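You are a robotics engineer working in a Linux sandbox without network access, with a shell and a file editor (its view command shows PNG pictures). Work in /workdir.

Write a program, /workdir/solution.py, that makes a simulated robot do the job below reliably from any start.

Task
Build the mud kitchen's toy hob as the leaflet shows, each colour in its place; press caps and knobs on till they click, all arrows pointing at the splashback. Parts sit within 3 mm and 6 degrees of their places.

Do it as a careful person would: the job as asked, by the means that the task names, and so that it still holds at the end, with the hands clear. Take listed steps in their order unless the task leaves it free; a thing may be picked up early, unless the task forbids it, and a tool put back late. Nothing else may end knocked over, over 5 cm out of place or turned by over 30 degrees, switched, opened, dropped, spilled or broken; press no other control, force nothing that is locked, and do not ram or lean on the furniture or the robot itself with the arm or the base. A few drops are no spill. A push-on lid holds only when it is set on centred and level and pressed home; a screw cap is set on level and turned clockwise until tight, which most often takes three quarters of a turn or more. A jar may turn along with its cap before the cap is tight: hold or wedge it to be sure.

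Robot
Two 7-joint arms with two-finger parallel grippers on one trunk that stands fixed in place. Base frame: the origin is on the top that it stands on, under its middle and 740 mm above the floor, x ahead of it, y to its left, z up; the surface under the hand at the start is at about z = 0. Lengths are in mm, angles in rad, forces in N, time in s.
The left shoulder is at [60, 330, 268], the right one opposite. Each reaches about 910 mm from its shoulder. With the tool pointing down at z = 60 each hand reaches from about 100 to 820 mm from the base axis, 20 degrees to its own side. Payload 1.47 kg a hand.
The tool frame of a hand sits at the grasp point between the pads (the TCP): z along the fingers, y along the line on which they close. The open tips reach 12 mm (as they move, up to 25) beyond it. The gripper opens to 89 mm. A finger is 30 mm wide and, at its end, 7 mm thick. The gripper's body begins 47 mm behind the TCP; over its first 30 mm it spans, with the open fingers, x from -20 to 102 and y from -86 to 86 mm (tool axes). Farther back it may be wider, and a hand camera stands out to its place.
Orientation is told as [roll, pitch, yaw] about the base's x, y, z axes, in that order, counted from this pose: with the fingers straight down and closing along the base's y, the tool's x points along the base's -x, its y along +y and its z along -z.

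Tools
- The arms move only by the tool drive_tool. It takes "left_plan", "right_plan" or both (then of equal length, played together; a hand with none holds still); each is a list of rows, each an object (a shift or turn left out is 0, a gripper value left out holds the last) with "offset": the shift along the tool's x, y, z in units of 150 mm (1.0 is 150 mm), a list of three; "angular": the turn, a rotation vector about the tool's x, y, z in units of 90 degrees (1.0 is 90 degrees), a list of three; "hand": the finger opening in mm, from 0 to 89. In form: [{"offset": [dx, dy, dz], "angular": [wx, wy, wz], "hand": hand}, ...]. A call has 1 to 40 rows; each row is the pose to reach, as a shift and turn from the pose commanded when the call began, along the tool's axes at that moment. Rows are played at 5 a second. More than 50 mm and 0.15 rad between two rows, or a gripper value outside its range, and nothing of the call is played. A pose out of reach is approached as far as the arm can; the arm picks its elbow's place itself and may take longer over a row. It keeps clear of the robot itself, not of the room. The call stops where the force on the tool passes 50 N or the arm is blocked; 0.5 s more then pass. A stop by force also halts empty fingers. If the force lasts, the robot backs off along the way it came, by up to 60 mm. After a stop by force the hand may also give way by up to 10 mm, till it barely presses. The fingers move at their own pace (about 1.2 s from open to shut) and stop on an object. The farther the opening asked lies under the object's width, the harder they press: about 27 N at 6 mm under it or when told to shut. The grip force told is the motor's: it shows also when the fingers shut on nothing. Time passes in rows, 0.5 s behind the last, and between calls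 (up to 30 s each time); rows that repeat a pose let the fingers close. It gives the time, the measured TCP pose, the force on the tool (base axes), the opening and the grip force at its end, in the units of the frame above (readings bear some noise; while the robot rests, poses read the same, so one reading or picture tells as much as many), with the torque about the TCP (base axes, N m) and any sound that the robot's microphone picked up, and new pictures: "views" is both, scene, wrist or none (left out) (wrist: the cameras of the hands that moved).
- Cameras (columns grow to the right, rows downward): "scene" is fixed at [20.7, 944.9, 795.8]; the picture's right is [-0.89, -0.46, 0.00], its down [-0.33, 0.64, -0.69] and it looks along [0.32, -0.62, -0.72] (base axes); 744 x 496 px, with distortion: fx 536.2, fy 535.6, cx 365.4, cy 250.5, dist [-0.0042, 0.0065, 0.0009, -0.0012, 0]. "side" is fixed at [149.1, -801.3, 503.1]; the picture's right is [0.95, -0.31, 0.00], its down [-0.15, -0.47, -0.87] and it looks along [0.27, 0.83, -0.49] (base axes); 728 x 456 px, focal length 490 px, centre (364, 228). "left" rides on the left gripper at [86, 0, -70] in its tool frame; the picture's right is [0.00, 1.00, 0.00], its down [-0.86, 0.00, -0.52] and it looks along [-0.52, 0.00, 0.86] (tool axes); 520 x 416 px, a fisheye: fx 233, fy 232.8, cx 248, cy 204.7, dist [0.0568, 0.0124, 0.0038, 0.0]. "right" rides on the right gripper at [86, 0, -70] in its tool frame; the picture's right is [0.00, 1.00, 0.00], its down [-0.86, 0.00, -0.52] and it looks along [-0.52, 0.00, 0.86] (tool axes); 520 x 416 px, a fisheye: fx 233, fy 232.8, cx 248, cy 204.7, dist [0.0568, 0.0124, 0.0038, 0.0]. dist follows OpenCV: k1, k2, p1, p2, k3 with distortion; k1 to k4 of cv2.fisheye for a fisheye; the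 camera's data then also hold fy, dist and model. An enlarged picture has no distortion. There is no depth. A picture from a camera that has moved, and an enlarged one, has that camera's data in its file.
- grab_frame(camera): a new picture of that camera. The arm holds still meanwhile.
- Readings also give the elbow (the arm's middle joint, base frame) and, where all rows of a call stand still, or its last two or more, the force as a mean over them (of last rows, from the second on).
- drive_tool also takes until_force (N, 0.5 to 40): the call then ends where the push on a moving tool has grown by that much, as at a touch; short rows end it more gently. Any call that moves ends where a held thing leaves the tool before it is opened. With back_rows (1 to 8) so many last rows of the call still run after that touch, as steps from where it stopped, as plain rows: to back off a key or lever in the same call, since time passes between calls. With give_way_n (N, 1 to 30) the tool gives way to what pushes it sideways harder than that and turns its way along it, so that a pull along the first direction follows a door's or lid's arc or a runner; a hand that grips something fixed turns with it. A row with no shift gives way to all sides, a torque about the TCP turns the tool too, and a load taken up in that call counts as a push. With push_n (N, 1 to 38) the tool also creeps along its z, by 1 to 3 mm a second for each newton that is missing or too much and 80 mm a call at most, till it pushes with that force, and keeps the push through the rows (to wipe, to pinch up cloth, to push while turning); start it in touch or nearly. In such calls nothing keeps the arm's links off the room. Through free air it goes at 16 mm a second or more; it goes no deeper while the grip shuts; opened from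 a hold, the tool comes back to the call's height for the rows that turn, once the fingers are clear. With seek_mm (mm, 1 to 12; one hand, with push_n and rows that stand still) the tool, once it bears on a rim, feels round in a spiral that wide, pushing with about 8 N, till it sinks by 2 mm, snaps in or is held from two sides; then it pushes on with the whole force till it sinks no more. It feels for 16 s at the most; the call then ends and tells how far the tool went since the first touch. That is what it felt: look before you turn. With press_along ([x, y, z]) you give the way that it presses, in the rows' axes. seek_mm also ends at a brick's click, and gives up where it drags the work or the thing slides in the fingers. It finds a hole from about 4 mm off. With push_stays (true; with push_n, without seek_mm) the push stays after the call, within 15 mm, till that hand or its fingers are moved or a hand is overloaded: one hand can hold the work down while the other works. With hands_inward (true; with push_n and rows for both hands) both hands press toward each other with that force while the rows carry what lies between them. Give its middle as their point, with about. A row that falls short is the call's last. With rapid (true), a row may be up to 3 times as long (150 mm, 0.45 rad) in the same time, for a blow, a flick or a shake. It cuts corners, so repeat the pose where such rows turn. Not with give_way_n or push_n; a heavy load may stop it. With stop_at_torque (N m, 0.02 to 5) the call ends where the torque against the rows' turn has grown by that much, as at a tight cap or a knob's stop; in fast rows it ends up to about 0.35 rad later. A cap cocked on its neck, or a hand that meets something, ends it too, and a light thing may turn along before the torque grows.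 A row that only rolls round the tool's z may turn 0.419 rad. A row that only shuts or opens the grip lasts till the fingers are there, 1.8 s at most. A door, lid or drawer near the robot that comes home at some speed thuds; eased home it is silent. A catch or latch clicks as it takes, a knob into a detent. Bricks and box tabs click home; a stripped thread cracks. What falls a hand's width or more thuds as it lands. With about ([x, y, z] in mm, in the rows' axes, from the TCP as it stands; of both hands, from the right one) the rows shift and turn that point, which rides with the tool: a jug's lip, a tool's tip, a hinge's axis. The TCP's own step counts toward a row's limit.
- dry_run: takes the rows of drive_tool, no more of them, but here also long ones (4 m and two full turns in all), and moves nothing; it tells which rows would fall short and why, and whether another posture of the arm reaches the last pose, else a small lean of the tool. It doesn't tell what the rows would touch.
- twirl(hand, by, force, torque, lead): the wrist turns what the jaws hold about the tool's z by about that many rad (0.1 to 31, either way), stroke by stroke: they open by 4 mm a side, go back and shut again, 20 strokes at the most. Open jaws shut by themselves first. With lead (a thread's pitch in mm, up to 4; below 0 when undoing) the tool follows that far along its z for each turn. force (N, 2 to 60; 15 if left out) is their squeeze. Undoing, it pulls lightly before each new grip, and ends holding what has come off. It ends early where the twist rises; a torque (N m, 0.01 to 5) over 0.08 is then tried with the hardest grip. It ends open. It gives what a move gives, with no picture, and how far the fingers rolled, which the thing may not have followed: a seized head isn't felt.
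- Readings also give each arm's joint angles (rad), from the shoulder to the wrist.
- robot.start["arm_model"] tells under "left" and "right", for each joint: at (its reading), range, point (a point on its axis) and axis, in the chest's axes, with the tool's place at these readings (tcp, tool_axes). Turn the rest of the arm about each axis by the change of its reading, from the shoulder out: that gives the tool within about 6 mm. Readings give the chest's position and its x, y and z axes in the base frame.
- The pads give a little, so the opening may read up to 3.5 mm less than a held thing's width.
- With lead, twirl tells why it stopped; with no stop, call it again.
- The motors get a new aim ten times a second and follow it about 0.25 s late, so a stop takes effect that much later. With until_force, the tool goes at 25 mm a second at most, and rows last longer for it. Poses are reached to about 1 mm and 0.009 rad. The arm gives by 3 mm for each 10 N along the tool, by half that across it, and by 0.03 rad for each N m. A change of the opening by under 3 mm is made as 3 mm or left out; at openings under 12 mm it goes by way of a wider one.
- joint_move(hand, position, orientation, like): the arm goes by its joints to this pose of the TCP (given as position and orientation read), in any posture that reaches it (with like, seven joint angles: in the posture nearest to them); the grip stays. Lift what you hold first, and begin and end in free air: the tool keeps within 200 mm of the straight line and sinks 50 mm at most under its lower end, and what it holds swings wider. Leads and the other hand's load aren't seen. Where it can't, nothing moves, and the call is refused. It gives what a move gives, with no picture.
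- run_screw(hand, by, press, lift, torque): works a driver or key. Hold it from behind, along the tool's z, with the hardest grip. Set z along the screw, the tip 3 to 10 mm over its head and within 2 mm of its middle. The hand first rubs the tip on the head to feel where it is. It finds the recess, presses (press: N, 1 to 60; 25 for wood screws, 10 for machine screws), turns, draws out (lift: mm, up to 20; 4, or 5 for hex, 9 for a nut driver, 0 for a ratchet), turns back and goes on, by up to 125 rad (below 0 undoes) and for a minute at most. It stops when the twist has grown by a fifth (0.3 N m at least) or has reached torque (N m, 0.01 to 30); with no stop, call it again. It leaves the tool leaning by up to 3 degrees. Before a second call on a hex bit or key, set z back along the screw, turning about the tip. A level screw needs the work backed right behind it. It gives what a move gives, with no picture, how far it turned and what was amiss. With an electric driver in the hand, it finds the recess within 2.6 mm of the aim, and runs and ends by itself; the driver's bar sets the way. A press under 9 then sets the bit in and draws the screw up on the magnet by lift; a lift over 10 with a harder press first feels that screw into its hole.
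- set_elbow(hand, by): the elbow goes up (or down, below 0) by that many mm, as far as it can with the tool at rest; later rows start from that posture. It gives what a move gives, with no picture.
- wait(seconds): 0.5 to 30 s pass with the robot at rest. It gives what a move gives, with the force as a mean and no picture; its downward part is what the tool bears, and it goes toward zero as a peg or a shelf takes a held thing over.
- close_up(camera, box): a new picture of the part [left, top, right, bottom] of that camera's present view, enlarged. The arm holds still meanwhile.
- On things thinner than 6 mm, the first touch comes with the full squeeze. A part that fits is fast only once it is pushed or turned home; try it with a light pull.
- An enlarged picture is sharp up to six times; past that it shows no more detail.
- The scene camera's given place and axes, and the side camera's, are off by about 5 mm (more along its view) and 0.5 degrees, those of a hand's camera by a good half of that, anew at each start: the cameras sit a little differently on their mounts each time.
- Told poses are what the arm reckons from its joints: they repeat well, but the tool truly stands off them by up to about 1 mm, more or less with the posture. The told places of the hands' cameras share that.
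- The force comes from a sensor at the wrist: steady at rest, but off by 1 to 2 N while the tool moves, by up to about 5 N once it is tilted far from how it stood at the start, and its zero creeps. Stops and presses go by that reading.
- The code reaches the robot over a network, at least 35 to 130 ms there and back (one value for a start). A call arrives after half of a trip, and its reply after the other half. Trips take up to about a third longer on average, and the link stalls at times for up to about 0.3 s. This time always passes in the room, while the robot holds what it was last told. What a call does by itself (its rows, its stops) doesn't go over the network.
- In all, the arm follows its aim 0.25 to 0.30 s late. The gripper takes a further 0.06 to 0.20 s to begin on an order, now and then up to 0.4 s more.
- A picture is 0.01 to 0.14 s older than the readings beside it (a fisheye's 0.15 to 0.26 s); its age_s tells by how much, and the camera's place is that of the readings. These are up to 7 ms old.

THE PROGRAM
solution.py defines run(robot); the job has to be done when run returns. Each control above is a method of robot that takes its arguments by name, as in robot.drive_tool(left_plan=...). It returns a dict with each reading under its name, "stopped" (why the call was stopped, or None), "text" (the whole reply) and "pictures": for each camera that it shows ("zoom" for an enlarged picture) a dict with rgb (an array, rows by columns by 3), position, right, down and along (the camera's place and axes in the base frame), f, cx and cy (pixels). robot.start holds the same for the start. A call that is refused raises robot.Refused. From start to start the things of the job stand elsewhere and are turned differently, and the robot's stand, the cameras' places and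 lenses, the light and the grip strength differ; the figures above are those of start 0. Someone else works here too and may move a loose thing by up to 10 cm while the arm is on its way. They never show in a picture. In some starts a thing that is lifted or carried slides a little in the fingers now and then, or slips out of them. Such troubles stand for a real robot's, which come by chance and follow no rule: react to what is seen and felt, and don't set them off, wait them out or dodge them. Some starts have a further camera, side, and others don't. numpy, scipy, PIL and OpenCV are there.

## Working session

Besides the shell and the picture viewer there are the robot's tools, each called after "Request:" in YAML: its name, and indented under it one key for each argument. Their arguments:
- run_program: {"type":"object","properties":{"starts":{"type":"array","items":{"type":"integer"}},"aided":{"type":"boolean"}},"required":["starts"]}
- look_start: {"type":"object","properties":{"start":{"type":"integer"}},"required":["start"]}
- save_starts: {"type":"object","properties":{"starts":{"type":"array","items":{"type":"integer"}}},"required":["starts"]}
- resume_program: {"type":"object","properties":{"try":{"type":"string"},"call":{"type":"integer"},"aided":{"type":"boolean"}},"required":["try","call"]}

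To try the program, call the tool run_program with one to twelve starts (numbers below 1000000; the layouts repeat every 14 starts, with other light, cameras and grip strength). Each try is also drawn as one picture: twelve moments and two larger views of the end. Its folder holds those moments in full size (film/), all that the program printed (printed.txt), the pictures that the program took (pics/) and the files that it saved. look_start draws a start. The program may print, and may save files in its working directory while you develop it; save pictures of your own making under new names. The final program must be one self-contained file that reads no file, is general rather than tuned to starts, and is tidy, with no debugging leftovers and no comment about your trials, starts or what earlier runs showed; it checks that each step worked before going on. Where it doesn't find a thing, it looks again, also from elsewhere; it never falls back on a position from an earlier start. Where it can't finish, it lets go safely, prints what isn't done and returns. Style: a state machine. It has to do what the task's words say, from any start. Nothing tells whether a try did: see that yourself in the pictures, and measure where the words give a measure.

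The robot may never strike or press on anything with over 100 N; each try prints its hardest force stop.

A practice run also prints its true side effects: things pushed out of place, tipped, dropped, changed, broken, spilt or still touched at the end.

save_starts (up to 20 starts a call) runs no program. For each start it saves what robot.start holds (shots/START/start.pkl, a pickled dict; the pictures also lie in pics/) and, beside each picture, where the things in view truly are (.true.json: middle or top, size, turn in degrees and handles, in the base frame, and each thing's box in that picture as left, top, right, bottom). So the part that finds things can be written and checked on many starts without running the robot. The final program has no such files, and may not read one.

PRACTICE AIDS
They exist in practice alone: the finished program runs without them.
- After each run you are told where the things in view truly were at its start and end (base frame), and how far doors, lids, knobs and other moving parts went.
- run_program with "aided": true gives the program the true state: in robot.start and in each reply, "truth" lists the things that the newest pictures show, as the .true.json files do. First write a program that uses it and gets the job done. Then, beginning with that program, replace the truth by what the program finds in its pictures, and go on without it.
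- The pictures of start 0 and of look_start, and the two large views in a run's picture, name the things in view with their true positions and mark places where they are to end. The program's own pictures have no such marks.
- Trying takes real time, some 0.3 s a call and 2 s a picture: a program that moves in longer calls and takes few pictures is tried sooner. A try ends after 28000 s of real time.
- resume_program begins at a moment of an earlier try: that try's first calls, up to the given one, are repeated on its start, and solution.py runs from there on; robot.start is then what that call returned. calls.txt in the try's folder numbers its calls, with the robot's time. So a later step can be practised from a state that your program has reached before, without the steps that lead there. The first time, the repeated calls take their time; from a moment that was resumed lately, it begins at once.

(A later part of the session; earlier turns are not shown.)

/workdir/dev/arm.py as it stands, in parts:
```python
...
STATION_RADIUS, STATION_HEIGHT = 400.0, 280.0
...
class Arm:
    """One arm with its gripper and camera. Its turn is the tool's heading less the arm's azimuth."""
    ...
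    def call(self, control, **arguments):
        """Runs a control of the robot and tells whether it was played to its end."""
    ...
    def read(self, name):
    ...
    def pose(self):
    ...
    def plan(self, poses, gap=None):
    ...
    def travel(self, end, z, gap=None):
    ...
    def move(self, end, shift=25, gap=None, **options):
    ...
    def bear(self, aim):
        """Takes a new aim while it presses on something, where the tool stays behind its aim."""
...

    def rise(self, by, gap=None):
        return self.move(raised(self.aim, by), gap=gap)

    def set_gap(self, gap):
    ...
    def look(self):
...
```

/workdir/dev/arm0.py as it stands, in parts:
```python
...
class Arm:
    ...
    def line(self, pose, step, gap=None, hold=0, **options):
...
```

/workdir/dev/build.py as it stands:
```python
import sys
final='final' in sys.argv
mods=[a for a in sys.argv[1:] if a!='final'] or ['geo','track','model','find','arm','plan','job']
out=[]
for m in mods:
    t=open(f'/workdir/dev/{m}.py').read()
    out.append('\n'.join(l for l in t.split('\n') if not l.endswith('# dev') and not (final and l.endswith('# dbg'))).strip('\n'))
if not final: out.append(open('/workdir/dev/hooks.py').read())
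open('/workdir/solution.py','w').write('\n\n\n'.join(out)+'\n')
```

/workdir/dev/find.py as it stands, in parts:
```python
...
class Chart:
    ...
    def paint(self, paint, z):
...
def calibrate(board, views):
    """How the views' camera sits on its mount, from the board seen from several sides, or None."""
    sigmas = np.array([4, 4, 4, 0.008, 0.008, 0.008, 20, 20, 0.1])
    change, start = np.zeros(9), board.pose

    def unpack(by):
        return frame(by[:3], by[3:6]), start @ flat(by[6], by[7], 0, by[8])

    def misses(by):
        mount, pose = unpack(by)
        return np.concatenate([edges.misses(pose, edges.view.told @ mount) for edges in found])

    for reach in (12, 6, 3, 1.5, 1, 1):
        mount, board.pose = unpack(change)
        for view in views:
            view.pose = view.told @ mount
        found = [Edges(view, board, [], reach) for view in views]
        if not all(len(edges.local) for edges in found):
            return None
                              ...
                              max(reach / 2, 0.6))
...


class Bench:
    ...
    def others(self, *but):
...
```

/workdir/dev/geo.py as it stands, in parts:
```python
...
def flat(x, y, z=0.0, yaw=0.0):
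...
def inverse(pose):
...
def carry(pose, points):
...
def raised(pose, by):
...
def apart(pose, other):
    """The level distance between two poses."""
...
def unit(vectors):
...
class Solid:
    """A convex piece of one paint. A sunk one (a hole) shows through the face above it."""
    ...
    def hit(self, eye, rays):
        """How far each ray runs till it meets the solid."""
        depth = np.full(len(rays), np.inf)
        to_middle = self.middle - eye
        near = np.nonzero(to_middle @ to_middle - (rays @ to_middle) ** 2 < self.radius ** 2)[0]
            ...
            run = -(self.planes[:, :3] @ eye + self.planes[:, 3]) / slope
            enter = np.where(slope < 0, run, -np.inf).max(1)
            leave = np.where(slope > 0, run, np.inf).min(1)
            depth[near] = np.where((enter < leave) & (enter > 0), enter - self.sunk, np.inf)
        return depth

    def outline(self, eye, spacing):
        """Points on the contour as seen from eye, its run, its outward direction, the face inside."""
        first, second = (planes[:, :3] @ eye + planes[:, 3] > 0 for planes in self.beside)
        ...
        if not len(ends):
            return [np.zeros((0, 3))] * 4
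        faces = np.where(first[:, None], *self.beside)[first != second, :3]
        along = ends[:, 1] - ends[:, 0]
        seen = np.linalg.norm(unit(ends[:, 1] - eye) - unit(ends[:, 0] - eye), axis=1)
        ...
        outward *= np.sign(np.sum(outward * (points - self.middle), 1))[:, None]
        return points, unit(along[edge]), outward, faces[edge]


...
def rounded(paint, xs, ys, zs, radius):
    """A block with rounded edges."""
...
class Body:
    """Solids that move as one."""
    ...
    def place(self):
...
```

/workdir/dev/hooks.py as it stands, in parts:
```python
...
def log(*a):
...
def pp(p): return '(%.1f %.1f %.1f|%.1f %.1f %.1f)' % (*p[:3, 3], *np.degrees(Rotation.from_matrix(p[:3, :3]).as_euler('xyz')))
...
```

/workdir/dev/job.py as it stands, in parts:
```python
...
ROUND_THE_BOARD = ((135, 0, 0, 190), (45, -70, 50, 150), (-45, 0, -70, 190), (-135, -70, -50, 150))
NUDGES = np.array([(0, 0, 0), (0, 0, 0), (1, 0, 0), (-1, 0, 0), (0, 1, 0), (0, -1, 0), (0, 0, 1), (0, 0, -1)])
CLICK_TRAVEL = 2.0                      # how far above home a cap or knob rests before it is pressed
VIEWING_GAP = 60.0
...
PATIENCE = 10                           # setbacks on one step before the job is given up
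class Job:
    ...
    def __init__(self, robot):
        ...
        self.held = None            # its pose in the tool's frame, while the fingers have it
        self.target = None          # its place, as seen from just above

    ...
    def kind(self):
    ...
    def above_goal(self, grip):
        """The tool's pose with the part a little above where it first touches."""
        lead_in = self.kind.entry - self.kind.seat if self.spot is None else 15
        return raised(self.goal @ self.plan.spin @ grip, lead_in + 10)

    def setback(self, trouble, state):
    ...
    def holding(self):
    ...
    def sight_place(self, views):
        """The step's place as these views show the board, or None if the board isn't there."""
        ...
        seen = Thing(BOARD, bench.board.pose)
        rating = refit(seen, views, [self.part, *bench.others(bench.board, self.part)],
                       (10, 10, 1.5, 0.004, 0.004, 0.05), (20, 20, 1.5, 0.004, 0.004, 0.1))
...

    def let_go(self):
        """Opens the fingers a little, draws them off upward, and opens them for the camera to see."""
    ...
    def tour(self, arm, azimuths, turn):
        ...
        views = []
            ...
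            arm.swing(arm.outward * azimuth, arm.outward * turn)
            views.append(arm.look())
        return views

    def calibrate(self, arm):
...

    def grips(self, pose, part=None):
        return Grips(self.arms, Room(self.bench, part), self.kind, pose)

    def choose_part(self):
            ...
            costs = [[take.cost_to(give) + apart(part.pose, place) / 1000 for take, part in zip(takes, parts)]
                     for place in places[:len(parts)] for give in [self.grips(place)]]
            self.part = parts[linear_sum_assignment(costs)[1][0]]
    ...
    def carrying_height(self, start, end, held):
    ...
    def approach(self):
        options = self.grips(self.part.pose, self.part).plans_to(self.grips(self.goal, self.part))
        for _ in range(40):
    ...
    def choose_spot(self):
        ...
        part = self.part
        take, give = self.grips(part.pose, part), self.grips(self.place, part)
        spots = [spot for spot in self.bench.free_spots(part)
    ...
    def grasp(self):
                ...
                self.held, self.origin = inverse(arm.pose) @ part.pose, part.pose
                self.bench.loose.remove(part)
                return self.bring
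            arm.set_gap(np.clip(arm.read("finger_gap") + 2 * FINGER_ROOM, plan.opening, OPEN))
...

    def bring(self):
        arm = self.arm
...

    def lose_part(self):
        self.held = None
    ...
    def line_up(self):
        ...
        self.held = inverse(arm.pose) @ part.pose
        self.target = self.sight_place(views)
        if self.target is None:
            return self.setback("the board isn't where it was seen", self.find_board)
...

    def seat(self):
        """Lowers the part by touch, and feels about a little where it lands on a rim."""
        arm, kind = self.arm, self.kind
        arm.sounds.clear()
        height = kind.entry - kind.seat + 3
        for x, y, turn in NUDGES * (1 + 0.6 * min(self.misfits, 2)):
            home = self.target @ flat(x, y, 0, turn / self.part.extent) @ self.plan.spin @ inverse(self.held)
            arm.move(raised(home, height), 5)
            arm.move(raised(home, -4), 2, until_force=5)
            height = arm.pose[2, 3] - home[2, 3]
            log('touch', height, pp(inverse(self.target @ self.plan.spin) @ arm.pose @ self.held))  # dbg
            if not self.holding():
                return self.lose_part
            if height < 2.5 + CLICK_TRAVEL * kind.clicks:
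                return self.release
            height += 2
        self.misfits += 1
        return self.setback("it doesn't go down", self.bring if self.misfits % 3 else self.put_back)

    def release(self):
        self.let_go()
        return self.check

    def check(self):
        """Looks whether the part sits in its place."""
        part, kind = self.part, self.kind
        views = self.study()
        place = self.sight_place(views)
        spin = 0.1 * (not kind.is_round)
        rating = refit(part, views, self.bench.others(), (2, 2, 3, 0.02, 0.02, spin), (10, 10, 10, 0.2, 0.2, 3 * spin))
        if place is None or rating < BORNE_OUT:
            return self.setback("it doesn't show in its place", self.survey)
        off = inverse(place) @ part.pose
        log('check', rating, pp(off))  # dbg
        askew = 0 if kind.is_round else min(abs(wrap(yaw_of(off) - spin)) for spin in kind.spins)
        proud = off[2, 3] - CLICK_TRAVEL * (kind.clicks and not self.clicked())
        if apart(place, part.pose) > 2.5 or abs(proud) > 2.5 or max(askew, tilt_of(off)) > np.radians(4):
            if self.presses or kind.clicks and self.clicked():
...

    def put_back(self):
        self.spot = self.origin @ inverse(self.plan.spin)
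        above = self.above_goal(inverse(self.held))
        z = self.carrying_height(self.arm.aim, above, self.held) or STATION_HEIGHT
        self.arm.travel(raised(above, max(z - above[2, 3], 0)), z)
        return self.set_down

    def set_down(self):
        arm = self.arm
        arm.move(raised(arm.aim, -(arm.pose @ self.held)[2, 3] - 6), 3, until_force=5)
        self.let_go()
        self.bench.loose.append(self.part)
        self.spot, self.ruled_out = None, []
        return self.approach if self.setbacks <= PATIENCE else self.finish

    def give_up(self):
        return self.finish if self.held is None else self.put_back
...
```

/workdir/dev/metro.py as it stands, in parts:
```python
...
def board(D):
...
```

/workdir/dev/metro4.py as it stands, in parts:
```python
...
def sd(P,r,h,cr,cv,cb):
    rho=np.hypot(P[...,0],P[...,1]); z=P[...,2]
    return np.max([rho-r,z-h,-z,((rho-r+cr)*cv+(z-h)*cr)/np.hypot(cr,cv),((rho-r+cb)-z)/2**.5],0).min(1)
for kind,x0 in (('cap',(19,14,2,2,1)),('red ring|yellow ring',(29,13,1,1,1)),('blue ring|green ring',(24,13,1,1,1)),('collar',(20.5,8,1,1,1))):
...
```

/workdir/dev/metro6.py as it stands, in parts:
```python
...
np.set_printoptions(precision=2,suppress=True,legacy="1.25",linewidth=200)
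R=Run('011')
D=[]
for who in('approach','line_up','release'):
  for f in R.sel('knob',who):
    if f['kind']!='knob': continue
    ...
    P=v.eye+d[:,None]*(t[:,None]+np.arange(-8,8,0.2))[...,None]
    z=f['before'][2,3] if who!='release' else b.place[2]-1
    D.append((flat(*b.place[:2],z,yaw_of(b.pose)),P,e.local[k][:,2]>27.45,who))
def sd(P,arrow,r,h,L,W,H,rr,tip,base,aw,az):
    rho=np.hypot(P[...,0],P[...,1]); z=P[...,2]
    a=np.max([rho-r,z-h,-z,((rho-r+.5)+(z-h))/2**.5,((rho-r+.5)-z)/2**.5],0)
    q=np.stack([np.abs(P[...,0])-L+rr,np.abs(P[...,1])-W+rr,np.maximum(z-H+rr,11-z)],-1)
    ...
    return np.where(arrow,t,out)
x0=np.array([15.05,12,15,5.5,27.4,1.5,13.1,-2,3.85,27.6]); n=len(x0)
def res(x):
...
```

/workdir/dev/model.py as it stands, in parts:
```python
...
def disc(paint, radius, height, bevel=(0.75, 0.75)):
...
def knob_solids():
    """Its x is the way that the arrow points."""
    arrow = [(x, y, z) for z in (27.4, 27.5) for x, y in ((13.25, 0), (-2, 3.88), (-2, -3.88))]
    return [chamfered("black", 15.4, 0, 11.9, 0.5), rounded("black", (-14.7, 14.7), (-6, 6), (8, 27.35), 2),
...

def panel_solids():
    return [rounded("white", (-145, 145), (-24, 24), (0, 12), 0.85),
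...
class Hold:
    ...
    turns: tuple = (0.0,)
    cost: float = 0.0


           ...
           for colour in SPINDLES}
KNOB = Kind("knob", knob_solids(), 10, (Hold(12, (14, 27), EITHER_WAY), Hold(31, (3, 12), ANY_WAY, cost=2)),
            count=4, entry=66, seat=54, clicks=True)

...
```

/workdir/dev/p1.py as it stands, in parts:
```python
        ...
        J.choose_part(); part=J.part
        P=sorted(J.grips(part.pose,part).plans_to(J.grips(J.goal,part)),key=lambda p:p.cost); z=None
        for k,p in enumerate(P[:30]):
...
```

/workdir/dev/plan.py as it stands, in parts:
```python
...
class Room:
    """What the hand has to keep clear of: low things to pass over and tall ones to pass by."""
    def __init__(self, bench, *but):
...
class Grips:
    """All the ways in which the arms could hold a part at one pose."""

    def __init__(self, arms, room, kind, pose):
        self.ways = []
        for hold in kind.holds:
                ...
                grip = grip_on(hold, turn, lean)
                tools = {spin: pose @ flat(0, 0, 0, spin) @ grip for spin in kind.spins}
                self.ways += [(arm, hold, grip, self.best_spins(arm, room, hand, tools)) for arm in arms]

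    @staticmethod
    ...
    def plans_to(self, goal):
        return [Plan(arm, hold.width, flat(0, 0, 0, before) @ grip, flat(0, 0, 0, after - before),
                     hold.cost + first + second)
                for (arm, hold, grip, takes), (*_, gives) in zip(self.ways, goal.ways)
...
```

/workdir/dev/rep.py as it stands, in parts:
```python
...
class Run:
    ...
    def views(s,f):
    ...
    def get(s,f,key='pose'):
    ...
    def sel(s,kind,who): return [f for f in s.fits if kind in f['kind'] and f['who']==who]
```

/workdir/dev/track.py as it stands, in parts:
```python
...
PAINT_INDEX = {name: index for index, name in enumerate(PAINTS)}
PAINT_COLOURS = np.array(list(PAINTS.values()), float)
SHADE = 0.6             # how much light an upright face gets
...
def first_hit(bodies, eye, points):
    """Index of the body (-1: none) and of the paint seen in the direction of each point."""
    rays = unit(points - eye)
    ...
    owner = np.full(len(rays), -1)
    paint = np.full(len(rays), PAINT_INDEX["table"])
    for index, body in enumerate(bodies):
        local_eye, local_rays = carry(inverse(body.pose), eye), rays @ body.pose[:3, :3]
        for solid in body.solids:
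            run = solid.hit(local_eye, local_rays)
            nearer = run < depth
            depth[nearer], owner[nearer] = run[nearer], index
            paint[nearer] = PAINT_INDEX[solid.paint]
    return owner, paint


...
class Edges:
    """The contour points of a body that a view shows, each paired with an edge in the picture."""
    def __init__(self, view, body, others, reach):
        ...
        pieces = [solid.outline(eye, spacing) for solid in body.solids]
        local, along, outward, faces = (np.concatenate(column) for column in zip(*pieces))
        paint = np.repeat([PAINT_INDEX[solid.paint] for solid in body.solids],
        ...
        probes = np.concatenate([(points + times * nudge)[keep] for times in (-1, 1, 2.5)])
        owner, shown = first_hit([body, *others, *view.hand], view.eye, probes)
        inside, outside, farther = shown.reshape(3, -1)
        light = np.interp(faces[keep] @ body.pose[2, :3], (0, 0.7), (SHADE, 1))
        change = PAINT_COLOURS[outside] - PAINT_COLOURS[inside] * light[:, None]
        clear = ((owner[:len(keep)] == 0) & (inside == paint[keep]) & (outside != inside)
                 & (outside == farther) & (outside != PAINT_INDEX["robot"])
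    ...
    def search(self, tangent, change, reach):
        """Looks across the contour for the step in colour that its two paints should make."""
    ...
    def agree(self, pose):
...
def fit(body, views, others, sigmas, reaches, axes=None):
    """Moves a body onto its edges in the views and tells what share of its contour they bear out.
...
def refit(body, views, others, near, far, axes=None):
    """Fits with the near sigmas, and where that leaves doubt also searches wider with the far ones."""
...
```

```bash
cd /workdir && cat > sl.sh <<'E'
#!/bin/bash
# short log lines
sed -E "s/ J \[[^]]*\] / /; s/stopped in row [0-9]+ \([a-z]+ hand\): the (.{12})[^{]*/STOP \1 /; s/'stopped in row.*//; s/ t[0-9]+\/[0-9]+ / /; s/^ +//" | grep -v "^==" | cut -c1-${1:-150}
E
chmod +x sl.sh; ./sl.sh < runs/014*/log.txt
```

```text
TRUTH [('r cap', [327.0, 286.0, 56.0])]
#2 drive l n5  [326.9, 286.8, 99.9] F [0.0, 0.0, 0.1] g 50.4 0.1  
#3 drive l n6  [326.9, 286.8, 75.1] F [0.0, 0.0, 0.0] g 50.4 0.1  
#4 drive l n1  [326.7, 286.3, 75.5] F [-0.6, -2.4, 0.6] g 37.5 18.7  
#5 drive l n2  [326.7, 286.2, 75.5] F [1.0, -0.2, -2.9] g 37.5 19.0  
#6 drive l n2  [326.7, 286.2, 75.5] F [1.9, -0.1, -6.4] g 37.5 18.9  
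#7 drive l n2  [326.3, 286.3, 75.4] F [1.3, -1.4, -10.9] g 37.5 19.2  
#8 drive l n2  [326.3, 286.8, 76.8] F [-1.2, 0.9, -10.4] g 37.5 18.6  
#9 drive l n1  [327.1, 286.8, 75.6] F [-0.1, -0.1, -0.1] g 50.1 0.0  
#10 drive l n4  [326.0, 286.6, 145.6] F [-0.1, 0.0, -0.1] g 50.1 0.1  
TRUTH [('r cap', [327.0, 287.0, 56.0])]
#12 drive l n1  [326.0, 286.4, 145.3] F [-0.2, 0.0, -0.1] g 0.0 16.3  
#13 drive l n6  [325.0, 286.8, 93.7] F [-0.1, 0.2, 0.0] g 0.0 17.5  
#14 drive l n15 {'until_force': 2.5} [325.8, 286.1, 86.9] F [-0.2, 0.1, 0.4] g 0.0 16.6 STOP force on the {
#15 drive l n2  [325.9, 286.1, 86.8] F [-3.5, 0.7, 8.1] g 0.0 15.7  
#16 drive l n2  [326.0, 286.1, 86.7] F [-7.3, 1.5, 16.3] g 0.0 16.0  
#17 drive l n2  [326.0, 286.2, 86.7] F [-11.3, 2.0, 24.7] g 0.0 16.0  
#18 drive l n2  [326.1, 286.2, 86.6] F [-15.5, 2.4, 32.9] g 0.0 16.3  
#19 drive l n2  [326.2, 286.2, 86.6] F [-19.2, 2.9, 41.1] g 0.0 16.2  
#20 drive l n2  [326.2, 286.1, 86.8] F [-0.5, -0.2, 2.2] g 0.0 15.7 STOP force on the {'stops so far': '1, the hardest at 54 N', 
#21 drive l n2  [326.3, 286.1, 86.7] F [-4.5, 0.8, 9.2] g 0.0 16.3  {'stops so far': '1, the hardest at 54 N'}
#22 drive l n2  [326.3, 286.1, 86.7] F [-8.1, 1.3, 17.5] g 0.0 15.9  {'stops so far': '1, the hardest at 54 N'}
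#23 drive l n4  [326.2, 286.1, 92.0] F [0.1, 0.1, -0.3] g 0.0 16.8  {'stops so far': '1, the hardest at 54 N'}
#24 drive l n14 {'until_force': 2.5} [325.8, 286.5, 86.9] F [-0.2, 0.3, 0.4] g 0.0 16.1 STOP force on the {'stops so far': '1, the hardest at 54 N', 
#25 drive l n4  [326.3, 286.2, 141.2] F [0.0, 0.2, -0.1] g 0.0 16.0  {'stops so far': '1, the hardest at 54 N'}
#26 drive l n1  [326.4, 286.3, 141.1] F [-0.1, 0.2, -0.2] g 59.7 0.1  {'stops so far': '1, the hardest at 54 N'}
TRUTH [('r cap', [327.0, 287.0, 56.0])]
#28 drive l n5  [326.5, 286.5, 100.0] F [-0.1, 0.1, 0.0] g 49.5 0.1  {'stops so far': '1, the hardest at 54 N'}
#29 drive l n6  [326.4, 286.2, 75.5] F [0.0, 0.1, 0.0] g 49.5 0.1  {'stops so far': '1, the hardest at 54 N'}
#30 drive l n1  [326.5, 286.8, 75.8] F [0.4, 2.6, 0.6] g 37.5 19.5  {'stops so far': '1, the hardest at 54 N'}
#31 drive l n2  [326.4, 286.7, 75.8] F [2.5, 3.4, -3.1] g 37.5 19.9  {'stops so far': '1, the hardest at 54 N'}
#32 drive l n2  [326.0, 286.6, 75.9] F [0.0, 1.7, -4.7] g 37.5 19.8  {'stops so far': '1, the hardest at 54 N'}
#33 drive l n2  [326.0, 286.6, 75.9] F [-1.1, 2.1, -8.9] g 37.5 20.3  {'stops so far': '1, the hardest at 54 N'}
#34 drive l n2  [326.2, 286.5, 76.8] F [-1.1, 1.1, -10.5] g 37.5 19.7  {'stops so far': '1, the hardest at 54 N'}
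#35 drive l n1  [327.0, 286.4, 75.7] F [-0.1, 0.2, 0.0] g 50.1 0.0  {'stops so far': '1, the hardest at 54 N'}
#36 drive l n4  [325.6, 286.0, 145.6] F [-0.1, 0.0, -0.2] g 50.1 0.2  {'stops so far': '1, the hardest at 54 N'}
TRUTH [('r cap', [327.0, 286.0, 56.0])]
```

```bash
cd /workdir/dev && python3 - <<'E'
t=open('metro6.py').read()
t=t.replace("R=Run('011')\nD=[]\nfor who in('approach','line_up','release'):","D=[]\nfor R,who in [(Run('011'),w) for w in('approach','line_up','release')]+[(Run('013'),w) for w in('sight_part','line_up')]:")
t=t.replace("for f in R.sel('knob',who):","for f in [f for f in R.sel('knob',who) if f['kind']=='knob'][:4]:")
t=t.replace("z=f['before'][2,3] if who!='release' else b.place[2]-1","z=f['before'][2,3] if who!='release' else b.place[2]-1\n    if who=='sight_part': z=0\n    if who=='line_up' and '013' in R.dir and len(D)>16: continue")
t=t.replace("e.local[k][:,2]>27.45","e.local[k][:,2]>27.39").replace("tip,base,aw,az):","tip,base,aw,az,cb):").replace("((rho-r+.5)-z)","((rho-r+cb)-z)").replace("3.85,27.6])","3.85,27.6,0.5])")
open('metro6.py','w').write(t)
E
python3 metro6.py
cat > e5.py <<'E'
def run(robot):
    a=Arm(robot,'left')
    a.move(raised(a.aim,3))
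    d=a.aim[:3,:3].T@[0,0,-1]
    r=robot.drive_tool(**a.plan([a.aim]*3),push_n=6,seek_mm=4,press_along=d.tolist()); log(r['text'][:700]); a.reading=r
    a.aim=a.pose
    for k in range(3): a.bear(raised(a.aim,1.5))
    a.set_gap(43); a.rise(30); a.look()
E
cd ..; python3 dev/build.py geo track model find arm e5
```

```text
Traceback (most recent call last):
  File "/workdir/dev/metro6.py", line 6, in <module>
    for f in [f for f in R.sel('knob',who) if f['kind']=='knob'][:4]:
                         ~~~~~^^^^^^^^^^^^
  File "/workdir/dev/rep.py", line 14, in sel
    def sel(s,kind,who): return [f for f in s.fits if kind in f['kind'] and f['who']==who]
                                                      ^^^^^^^^^^^^^^^^^
TypeError: argument of type 'NoneType' is not iterable
```

Request:
resume_program:
  try: "013_start201"
  call: 537

```text
start 201: the program ran to its end; ended at 840 s after 8 calls; force stops 0; side effects: none; picture: runs/015_start201/film.png
truly, at the start (base frame, mm): toy hob board middle [356.0, 208.0, 33.0], turned -91.0 degrees; red burner ring middle [475.0, -20.0, 7.0], turned 93.0 degrees; blue burner ring middle [146.0, 235.0, 7.0], turned -99.0 degrees; yellow burner ring middle [409.0, 440.0, 7.0], turned -78.0 degrees; green burner ring middle [134.0, 85.0, 7.0], turned 97.0 degrees; black pan support middle [413.0, 580.0, 24.0], turned -88.0 degrees; black pan support middle [496.0, -154.0, 24.0], turned -73.0 degrees; white knob panel middle [220.0, 721.0, 6.0], turned 7.0 degrees; red knob collar middle [136.0, -21.0, 4.0], turned -91.0 degrees; blue knob collar middle [100.0, 621.0, 4.0], turned 180.0 degrees; yellow knob collar middle [43.0, 471.0, 4.0], turned -112.0 degrees; green knob collar middle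 [181.0, -191.0, 4.0], turned 53.0 degrees; teal splashback middle [379.0, -292.0, 41.0], turned -6.0 degrees; black burner cap middle [229.0, 446.0, 7.0], turned 54.0 degrees; black burner cap middle [248.0, -24.0, 7.0], turned -41.0 degrees; black burner cap middle [403.0, -9.0, 7.0], turned -24.0 degrees
truly, at the end (base frame, mm): toy hob board middle [355.0, 209.0, 33.0], turned -91.0 degrees; red burner ring middle [326.0, 288.0, 41.0], turned 126.0 degrees; blue burner ring middle [419.0, 286.0, 41.0], turned -28.0 degrees; yellow burner ring middle [415.0, 130.0, 41.0], turned 134.0 degrees; green burner ring middle [323.0, 132.0, 41.0], turned 153.0 degrees; black pan support middle [373.0, 287.0, 49.0], turned 89.0 degrees; black pan support middle [369.0, 131.0, 49.0], turned -91.0 degrees; white knob panel middle [242.0, 212.0, 40.0], turned -91.0 degrees; red knob collar middle [136.0, -21.0, 4.0], turned -91.0 degrees; blue knob collar middle [100.0, 621.0, 4.0], turned 180.0 degrees; yellow knob collar middle [241.0, 175.0, 50.0], turned 127.0 degrees; green knob collar middle [241.0, 103.0, 50.0], turned 8.0 degrees; teal splashback middle [485.0, 205.0, 55.0], turned 89.0 degrees; black burner cap middle [326.0, 288.0, 56.0], turned 11.0 degrees; black burner cap middle [323.0, 132.0, 54.0], turned -27.0 degrees; black burner cap middle [415.0, 130.0, 56.0], turned 4.0 degrees
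```

```bash
cd /workdir && ./sl.sh 600 < runs/015*/log.txt | grep -v "^right\|^left_\|^chest"
```

```text
#1 drive l n2  [250.7, 327.4, 100.4] F [1.0, 0.1, 0.7] g 31.5 20.9  
#2 drive l n3 {'push_n': 6, 'seek_mm': 4} [248.2, 324.4, 85.9] F [1.5, -1.3, 1.9] g 31.5 20.9 stopped in row 3 (left hand): it sank and bears again, or is held from two  {'the left tool went since the first touch': [-2.7, -3.3, -11.3], 'heard': 'snap', 
time: 833.7
#3 drive l n2  [248.2, 324.3, 85.9] F [2.2, 0.1, -2.3] g 31.5 20.7  
#4 drive l n2  [247.4, 323.7, 85.9] F [3.6, -2.5, -8.0] g 31.5 20.5  
#5 drive l n2  [246.9, 323.6, 86.3] F [2.5, -1.7, -10.3] g 31.5 20.3  
#6 drive l n1  [247.4, 324.1, 85.9] F [1.3, 0.2, 1.1] g 43.2 0.0  
#7 drive l n3  [248.2, 324.8, 120.3] F [1.1, 0.1, 0.9] g 43.2 0.0  
```

```bash
cd /workdir/dev && sed -i "s/if kind in f\['kind'\] and/if kind in (f['kind'] or '') and/" rep.py && python3 metro6.py; grep -A12 "^time" ../runs/015*/log.txt | tail -3 | cut -c1-200;  grep "^#2\|#2 " ../runs/015*/log.txt | cut -c200-900
```

```text
[15.45 12.08 14.94  5.97 27.32  2.04 13.23 -2.13  3.9  27.58  0.97] z [ 0.08  0.09  0.06  0.1   0.32  0.39 -0.09  0.13 55.16 55.04 54.95 55.29 -0.32 -0.1   0.01 -0.03 -0.15] mad 0.027 3033
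right_position: [-9.3, -724.2, 279.9]
right_orientation: [0.005, 0.002, -0.173]
right_contact_force: [-0.7, 0.1, 0.0]
 {'the left tool went since the first touch': [-2.7, -3.3, -11.3], 'heard': 'snap', 'stopped in row 3 (left hand)': 'it sank and bears again, or is held from two sides; the commanded pose is now the measured one'}
```

```bash
cd /workdir/dev && python3 - <<'E'
t=open('model.py').read()
a,b=t.index('    arrow = [(x, y, z)'),t.index('def panel_solids')
t=t[:a]+'''    arrow = [(x, y, z) for z in (27.5, 27.6) for x, y in ((13.23, 0), (-2.13, 3.9), (-2.13, -3.9))]
    return [*disc("black", 15.45, 12.05, (0.5, 0.5)), rounded("black", (-15, 15), (-6, 6), (8, 27.3), 2),
            Solid("white", arrow, sunk=1.0)]


'''+t[b:]
open('model.py','w').write(t)
E
cat > m7.py <<'E'
from rep import *
np.set_printoptions(precision=1,suppress=True,legacy="1.25",linewidth=200)
R=Run('013'); n=0
for i,f in enumerate(R.fits):
    if f['kind']=='knob' and f['who']=='line_up' and n<4:
        n+=1
        b,vs,o=R.get(f,'before'); q=fit(b,vs,o,f['sigmas'],f['reaches'],f['axes'])
        g=R.fits[i+1]; out=[]
        for sig in (g['sigmas'],(10,10,0,0,0,.05),(10,10,1.5,0,0,.05)):
            B,vs,ob=R.get(g,'before'); r=fit(B,vs,ob,sig,g['reaches']); out.append(carry(B.pose,(-113,108,54)))
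        print(f['before'][:3,3],'old',f['pose'][:3,3],'new',b.place,round(q,2),'spindle',*out)
E
python3 m7.py
```

```text
[248.6 322.4  76. ] old [246.2 320.8  75.5] new [247.3 322.4  75.8] 0.95 spindle [246.4 321.9  53.7] [246.6 322.1  54. ] [246.4 321.9  53.8]
[246.  321.3  76.1] old [245.6 321.5  76.2] new [246.7 323.2  76.7] 0.96 spindle [246.3 322.3  54.1] [246.2 322.2  54. ] [246.2 322.3  54.1]
[246.  322.   75.9] old [246.  321.4  75.8] new [247.  323.   76.2] 0.95 spindle [246.2 321.9  53. ] [246.6 322.4  54. ] [246.3 322.1  53.5]
[246.1 322.2  75.9] old [244.3 321.1  75. ] new [245.3 322.6  75.4] 0.95 spindle [246.3 322.2  53.9] [246.3 322.3  54. ] [246.2 322.2  53.9]
```

```bash
cd /workdir/dev && cat >> rep.py <<'E'
def ov(v,bodies,k=1,mag=1):
    im=cv2.resize(v.rgb,None,fx=k,fy=k,interpolation=cv2.INTER_CUBIC).clip(0,255).astype(np.uint8)
    for b,o in bodies:
        e=Edges(v,b,o,2); ok=e.agree(b.pose) if len(e.local) else []
        for p,n,f,g,w in zip(e.pixels,e.normal,e.offset,ok,e.weights):
            a=((p+.5)*k-.5).round().astype(int).tolist(); c=((p+n*f*mag+.5)*k-.5).round().astype(int).tolist()
            cv2.line(im,a,c,(255,0,0) if w else (0,0,255)); cv2.circle(im,a,1,(0,255,0) if g else (255,0,255),-1)
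    return im
E
python3 - <<'E'
from rep import *
R=Run('013')
i=[k for k,f in enumerate(R.fits) if f['kind']=='knob panel' and f['who']=='line_up'][0]
j=[k for k,f in enumerate(R.fits) if f['kind']=='knob panel' and f['who']=='check'][-1]
b,vs,o=R.get(R.fits[i]); B,_,ob=R.get(R.fits[i+1]); c,vc,oc=R.get(R.fits[j])
cv2.imwrite('/workdir/pics/a.png',np.hstack([ov(vs[0],[(b,o),(B,ob)],1.6,3)[:520],ov(vc[0],[(c,oc)],1.6,3)[:520,200:650]])[...,::-1])
E
```

```text
(no output)
```

View /workdir/pics/a.png

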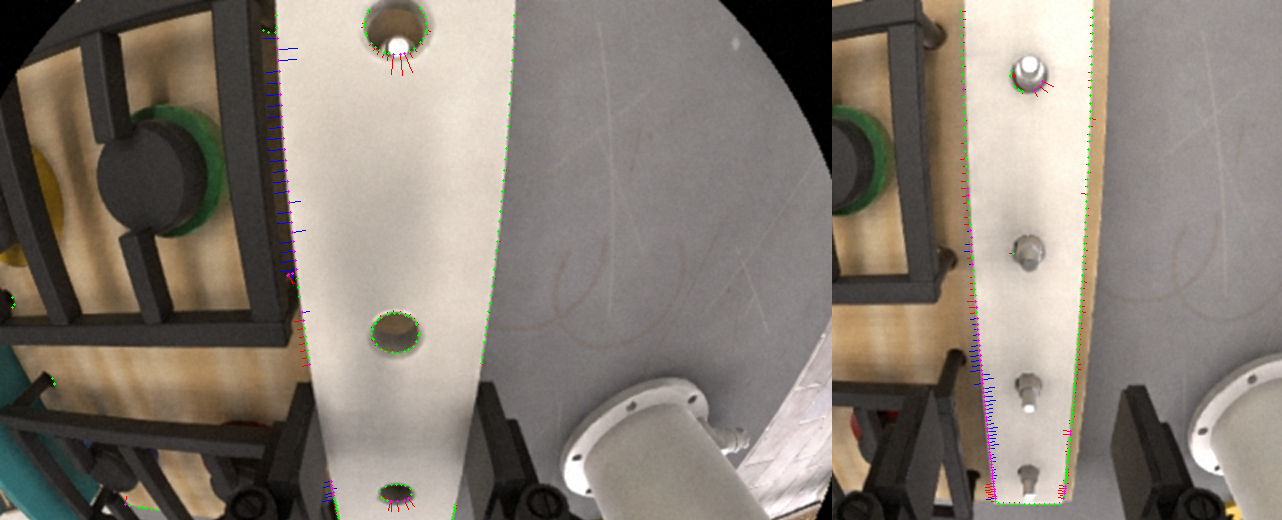

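```bash
cd /workdir/dev && python3 - <<'E'
t=open('geo.py').read()
t=t.replace('''        """How far each ray runs till it meets the solid."""
        depth = np.full(len(rays), np.inf)
''','''        """How far each ray runs till it meets the solid, and the normal of the face there."""
        depth, normal = np.full(len(rays), np.inf), np.zeros((len(rays), 3))
''').replace('''            enter = np.where(slope < 0, run, -np.inf).max(1)
            leave = np.where(slope > 0, run, np.inf).min(1)
            depth[near] = np.where((enter < leave) & (enter > 0), enter - self.sunk, np.inf)
        return depth
''','''            entries = np.where(slope < 0, run, -np.inf)
            enter, leave = entries.max(1), np.where(slope > 0, run, np.inf).min(1)
            depth[near] = np.where((enter < leave) & (enter > 0), enter - self.sunk, np.inf)
            normal[near] = self.planes[entries.argmax(1), :3]
        return depth, normal
''').replace('"""Points on the contour as seen from eye, its run, its outward direction, the face inside."""','"""Points on the contour as seen from eye, and its direction and the way outward at each."""').replace('[np.zeros((0, 3))] * 4','[np.zeros((0, 3))] * 3').replace('''        faces = np.where(first[:, None], *self.beside)[first != second, :3]
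''','').replace('return points, unit(along[edge]), outward, faces[edge]','return points, unit(along[edge]), outward')
open('geo.py','w').write(t)
t=open('track.py').read()
t=t.replace('''    """Index of the body (-1: none) and of the paint seen in the direction of each point."""''','''    """Index of the body (-1: none), of its paint, and the light on it, in the direction of each point."""''')
t=t.replace('''    paint = np.full(len(rays), PAINT_INDEX["table"])
''','''    paint = np.full(len(rays), PAINT_INDEX["table"])
    upward = np.ones(len(rays))
''').replace('''            run = solid.hit(local_eye, local_rays)
''','''            run, normal = solid.hit(local_eye, local_rays)
''').replace('''            paint[nearer] = PAINT_INDEX[solid.paint]
    return owner, paint
''','''            paint[nearer], upward[nearer] = PAINT_INDEX[solid.paint], normal[nearer] @ body.pose[2, :3]
    return owner, paint, np.interp(upward, (0, 0.7), (SHADE, 1))
''').replace('local, along, outward, faces =','local, along, outward =').replace('owner, shown = first_hit','owner, shown, light = first_hit').replace('''        light = np.interp(faces[keep] @ body.pose[2, :3], (0, 0.7), (SHADE, 1))
        change = PAINT_COLOURS[outside] - PAINT_COLOURS[inside] * light[:, None]
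''','''        colours = (PAINT_COLOURS[shown] * light[:, None]).reshape(3, -1, 3)
        change = colours[1] - colours[0]
''')
open('track.py','w').write(t)
E
cat > m8.py <<'E'
from rep import *
np.set_printoptions(precision=1,suppress=True,legacy="1.25",linewidth=200)
import collections
for name in sys.argv[1:]:
    R=Run(name); S=collections.defaultdict(list)
    for i,f in enumerate(R.fits):
        if f['kind'] is None: continue
        key=f['kind'].split()[-1]+' '+f['who']
        if len(S[key])>=6: continue
        b,vs,o=R.get(f,'before'); q=fit(b,vs,o,f['sigmas'],f['reaches'],f['axes'])
        S[key].append((f['rating'],q,np.linalg.norm(b.place-f['pose'][:3,3]),b.place[2]-b.kind.seat))
    for k,v in sorted(S.items()):
        v=np.array(v); print(k,'old %.2f/%.2f new %.2f/%.2f moved %.1f'%(v[:,0].min(),v[:,0].mean(),v[:,1].min(),v[:,1].mean(),v[:,2].max()),v[:,3] if 'check' in k or 'release' in k else '')
E
python3 m8.py 013
```

```text
board sight_place old 0.92/0.95 new 0.91/0.94 moved 0.0 
cap check old 0.92/0.94 new 0.92/0.94 moved 0.0 [ 0.7  0.9  0.6 -0.4  0.5  0.8]
cap line_up old 0.86/0.89 new 0.88/0.90 moved 0.0 
cap sight_part old 0.86/0.93 new 0.86/0.93 moved 0.0 
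collar check old 0.79/0.87 new 0.79/0.87 moved 0.0 [-0.4  0.2 -0.4  0. ]
collar line_up old 0.94/0.96 new 0.96/0.97 moved 0.4 
collar sight_part old 0.97/0.97 new 0.97/0.97 moved 0.0 
knob line_up old 0.94/0.95 new 0.95/0.96 moved 2.0 
knob sight_part old 0.96/0.97 new 0.97/0.98 moved 0.8 
panel check old 0.65/0.68 new 0.97/0.97 moved 3.0 [0.3 0.1]
panel line_up old 0.78/0.80 new 0.94/0.96 moved 0.2 
panel sight_part old 0.72/0.84 new 0.96/0.97 moved 3.4 
ring check old 0.89/0.92 new 0.89/0.92 moved 0.0 [-0.3 -0.8 -0.3 -0.6]
ring line_up old 0.73/0.90 new 0.73/0.90 moved 0.0 
ring sight_part old 0.93/0.96 new 0.93/0.96 moved 0.0 
splashback check old 0.91/0.91 new 0.98/0.98 moved 1.3 [1.9]
splashback line_up old 0.85/0.85 new 0.94/0.94 moved 0.9 
splashback sight_part old 0.97/0.97 new 0.98/0.98 moved 0.1 
support check old 0.90/0.91 new 0.90/0.91 moved 0.0 [-0.4  0.4]
support line_up old 0.95/0.95 new 0.95/0.95 moved 0.0 
support sight_part old 0.97/0.98 new 0.97/0.98 moved 0.0 
```

```bash
cd /workdir/dev && python3 - <<'E'
t=open('model.py').read()
t=t.replace("    cost: float = 0.0\n","    steady: bool = True             # whether the part can't turn wrong between the pads\n").replace("ANY_WAY, cost=2)","ANY_WAY, steady=False)")
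t=t.replace("entry=66, seat=54,","entry=66, seat=54.5,")
open('model.py','w').write(t)
t=open('plan.py').read()
t=t.replace("def __init__(self, arms, room, kind, pose):\n        self.ways","def __init__(self, arms, room, kind, pose, for_good):\n        self.ways")
t=t.replace('''for spin in kind.spins}
''','''for spin in kind.spins
                         if hold.steady or not for_good}
''').replace('''flat(0, 0, 0, after - before),
                     hold.cost + first + second)''','''flat(0, 0, 0, after - before), first + second)''')
open('plan.py','w').write(t)
t=open('arm.py').read()
t=t.replace('''    def rise(self''','''    def seek(self):
        """Feels round for the hole under a held part and lets the part sink in."""
        self.call("drive_tool", **self.plan([self.aim] * 3), push_n=6, seek_mm=4, press_along=(-self.aim[2, :3]).tolist())
        self.aim = self.pose

    def rise(self''')
open('arm.py','w').write(t)
t=open('job.py').read()
t=t.replace('''    def grips(self, pose, part=None):
        return Grips(self.arms, Room(self.bench, part), self.kind, pose)
''','''    def grips(self, pose, part=None, for_good=False):
        return Grips(self.arms, Room(self.bench, part), self.kind, pose, for_good)
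''').replace('[self.grips(place)]','[self.grips(place, for_good=True)]').replace('self.grips(self.goal, self.part))','self.grips(self.goal, self.part, self.spot is None))').replace('self.grips(self.place, part)','self.grips(self.place, part, for_good=True)')
t=t.replace('NUDGES = np.array([(0, 0, 0), (0, 0, 0), (1, 0, 0), (-1, 0, 0), (0, 1, 0), (0, -1, 0), (0, 0, 1), (0, 0, -1)])\n','')
a,b=t.index('    def bring'),t.index('    def lose_part')
t=t[:a]+'''    def carry_over(self, tool):
        """Carries the part, clear of all that is on the table, till the tool is over a pose."""
        z = self.carrying_height(self.arm.aim, tool, self.held) or STATION_HEIGHT
        return self.arm.travel(raised(tool, max(z - tool[2, 3], 0)), z)

    def look_past_part(self):
        view = self.arm.look()
        view.hand.append(Body(self.kind.solids, self.arm.pose @ self.held))
        return view

    def mishap(self, trouble):
        """What follows a move with the part that ended early."""
        if not self.holding():
            return self.lose_part
        self.arm.rise(30)
        return self.setback(trouble, self.find_board)

    def lift(self):
        if not self.arm.move(raised(self.arm.aim, 15), 5):
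            return self.mishap("it doesn't come up")
        return self.bring if self.spot is None else self.set_down

    def bring(self):
        """Stops short of the place, where the part doesn't hide it, and looks at the board."""
        inward = self.bench.board.place - self.place[:3, 3]
        short = flat(*45 * unit(inward[:2])) @ self.above_goal(inverse(self.held))
        if not (self.carry_over(short) and self.holding()):
            return self.mishap("something is in the way")
        self.side_view = self.look_past_part()
        if self.sight_place([self.side_view]) is None:
            return self.setback("the board isn't where it was seen", self.find_board)
        above = self.above_goal(inverse(self.held))
        if not (self.carry_over(above) and self.arm.move(above, 5, until_force=8) and self.holding()):
            return self.mishap("something is in the way")
        return self.line_up

'''+t[b:]
t=t.replace('''                self.bench.loose.remove(part)
                return self.bring''','''                self.bench.loose.remove(part)
                return self.lift''')
t=t.replace('''            views.append(arm.look())
            views[-1].hand.append(Body([Solid("robot", solid.points) for solid in self.kind.solids], arm.pose @ self.held))
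''','''            views.append(self.look_past_part())
''')
t=t.replace('''[self.part, *bench.others(bench.board, self.part)],''','''bench.others(bench.board),''')
t=t.replace('''        self.target = self.sight_place(views)
''','''        for view in views:
            view.hand.append(part)
        self.target = self.sight_place([self.side_view, *views])
''')
t=t.replace('''        place = self.sight_place(views)
        spin = 0.1 * (not kind.is_round)
        rating = refit(part, views, self.bench.others(), (2, 2, 3, 0.02, 0.02, spin), (10, 10, 10, 0.2, 0.2, 3 * spin))
''','''        spin = 0.1 * (not kind.is_round)
        rating = refit(part, views, self.bench.others(), (2, 2, 3, 0.02, 0.02, spin), (10, 10, 10, 0.2, 0.2, 3 * spin))
        for view in views:
            view.hand.append(part)
        place = self.sight_place(views)
''').replace("if apart(place, part.pose) > 2.5 or abs(proud) > 2.5 or","if apart(place, part.pose) > 3 or abs(proud) > 3.5 or")
a,b=t.index('    def seat'),t.index('    def release')
t=t[:a]+'''    def seat(self):
        """Lowers the part by touch. Where it lands on a rim it feels round, a long one also turned a little."""
        arm, kind = self.arm, self.kind
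        home = self.target @ self.plan.spin @ inverse(self.held)
        arm.sounds.clear()
        arm.move(raised(home, kind.entry - kind.seat + 3), 5)

        def height():
            log('touch', pp(inverse(self.target @ self.plan.spin) @ arm.pose @ self.held))  # dbg
            return arm.pose[2, 3] - home[2, 3] - CLICK_TRAVEL * kind.clicks

        for turn in (0, 0.008, -0.016, 0):
            arm.move(raised(arm.aim, home[2, 3] - 4 - arm.aim[2, 3]), 2, until_force=5)
            if height() > 2.5 and self.holding():
                arm.seek()
            if not self.holding():
                return self.lose_part
            if height() <= 2.5:
                return self.release
            pivot = flat(*(arm.aim @ self.held)[:3, 3])
            arm.move(raised(pivot @ flat(0, 0, 0, turn) @ inverse(pivot) @ arm.aim, 1.5))
        self.misfits += 1
        arm.move(raised(arm.aim, kind.entry - kind.seat), 5)
        return self.setback("it doesn't go down", self.bring if self.misfits % 3 else self.put_back)

'''+t[b:]
a,b=t.index('    def put_back'),t.index('    def give_up')
t=t[:a]+'''    def put_back(self):
        self.spot = self.origin @ inverse(self.plan.spin)
        return self.set_down

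    def set_down(self):
        arm = self.arm
        self.carry_over(self.above_goal(inverse(self.held)))
        arm.move(raised(arm.aim, -(arm.pose @ self.held)[2, 3] - 6), 3, until_force=5)
        if not self.holding():
            return self.lose_part
        self.let_go()
        self.bench.loose.append(self.part)
        self.spot, self.ruled_out = None, []
        return self.approach if self.setbacks <= PATIENCE else self.finish

'''+t[b:]
t=t.replace('''        self.target = None ''','''        self.side_view = None       # a picture of its place from short of it
        self.target = None ''')
t=t.replace('''        lead_in = self.kind.entry - self.kind.seat if self.spot is None else 15
''','''        lead_in = self.kind.entry - self.kind.seat if self.spot is None else 15
''')
open('job.py','w').write(t)
t=open('p1.py').read().replace('J.grips(J.goal,part)','J.grips(J.goal,part,True)'); open('p1.py','w').write(t)
E
cd ..; python3 dev/build.py; cat > sum.sh <<'E'
#!/bin/bash
# summary of runs: sum.sh NNN
for d in /workdir/runs/$1_*; do L=$d/log.txt
python3 - $L <<'P'
import sys,re,numpy as np
L=open(sys.argv[1]).read().split('\n'); name=''; out=[]; q={}
for i,l in enumerate(L):
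    w=l.split()
    if l.startswith('#####'): name=l[6:l.index('(')].strip()
    if l.startswith('!!!!'): out.append(f'{i+1}:{name}: {l[5:]}')
    if 'seek_mm' in l: out.append(f"{i+1}:{name} seek {re.search(r'touch.: (.[^]]*.)',l).group(1) if 'touch' in l else l[-80:]}")
    if l.startswith('pressed'): q.setdefault('press',[]).append(w[1][0]+re.findall(r'(-?[\d.]+) *\]',l)[0].split('.')[0])
    if l.startswith(('look','board','check','in hand')):
        k=w[0]; r=float(w[2] if k=='in' else w[1]); q.setdefault(k,[]).append(r)
        v=[float(x) for x in re.findall(r'-?\d+\.\d',l[l.rindex('('):])]
        if k=='in' and (max(map(abs,v[:3]))>2.5 or max(map(abs,v[3:]))>2.5): out.append(f'{i+1}:{name} slid {l[8:]}')
        if k=='check' and (max(map(abs,v[:3]))>2.2 or max(map(abs,v[3:5]))>2.5 or name=='knob' and abs(v[5])>2): out.append(f'{i+1}:{name} {l}')
    if l.startswith('plan') and int(w[-1])>3: out.append(f'{i+1}:{name} {l}')
    if 'short' in l and 'dry' not in l: out.append(f'{i+1}:{name} {l.strip()[:90]}')
t=[l for l in L if re.match(r' +#\d+ t',l)][-1].split()[1]
print(sys.argv[1].split('/')[-2],t,'min ratings',{k:min(v) for k,v in q.items() if k!='press'},'press',*q.get('press',[]))
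print('  '+'\n  '.join(out[:25]))
P
done
E
chmod +x sum.sh
```

```text
(no output)
```

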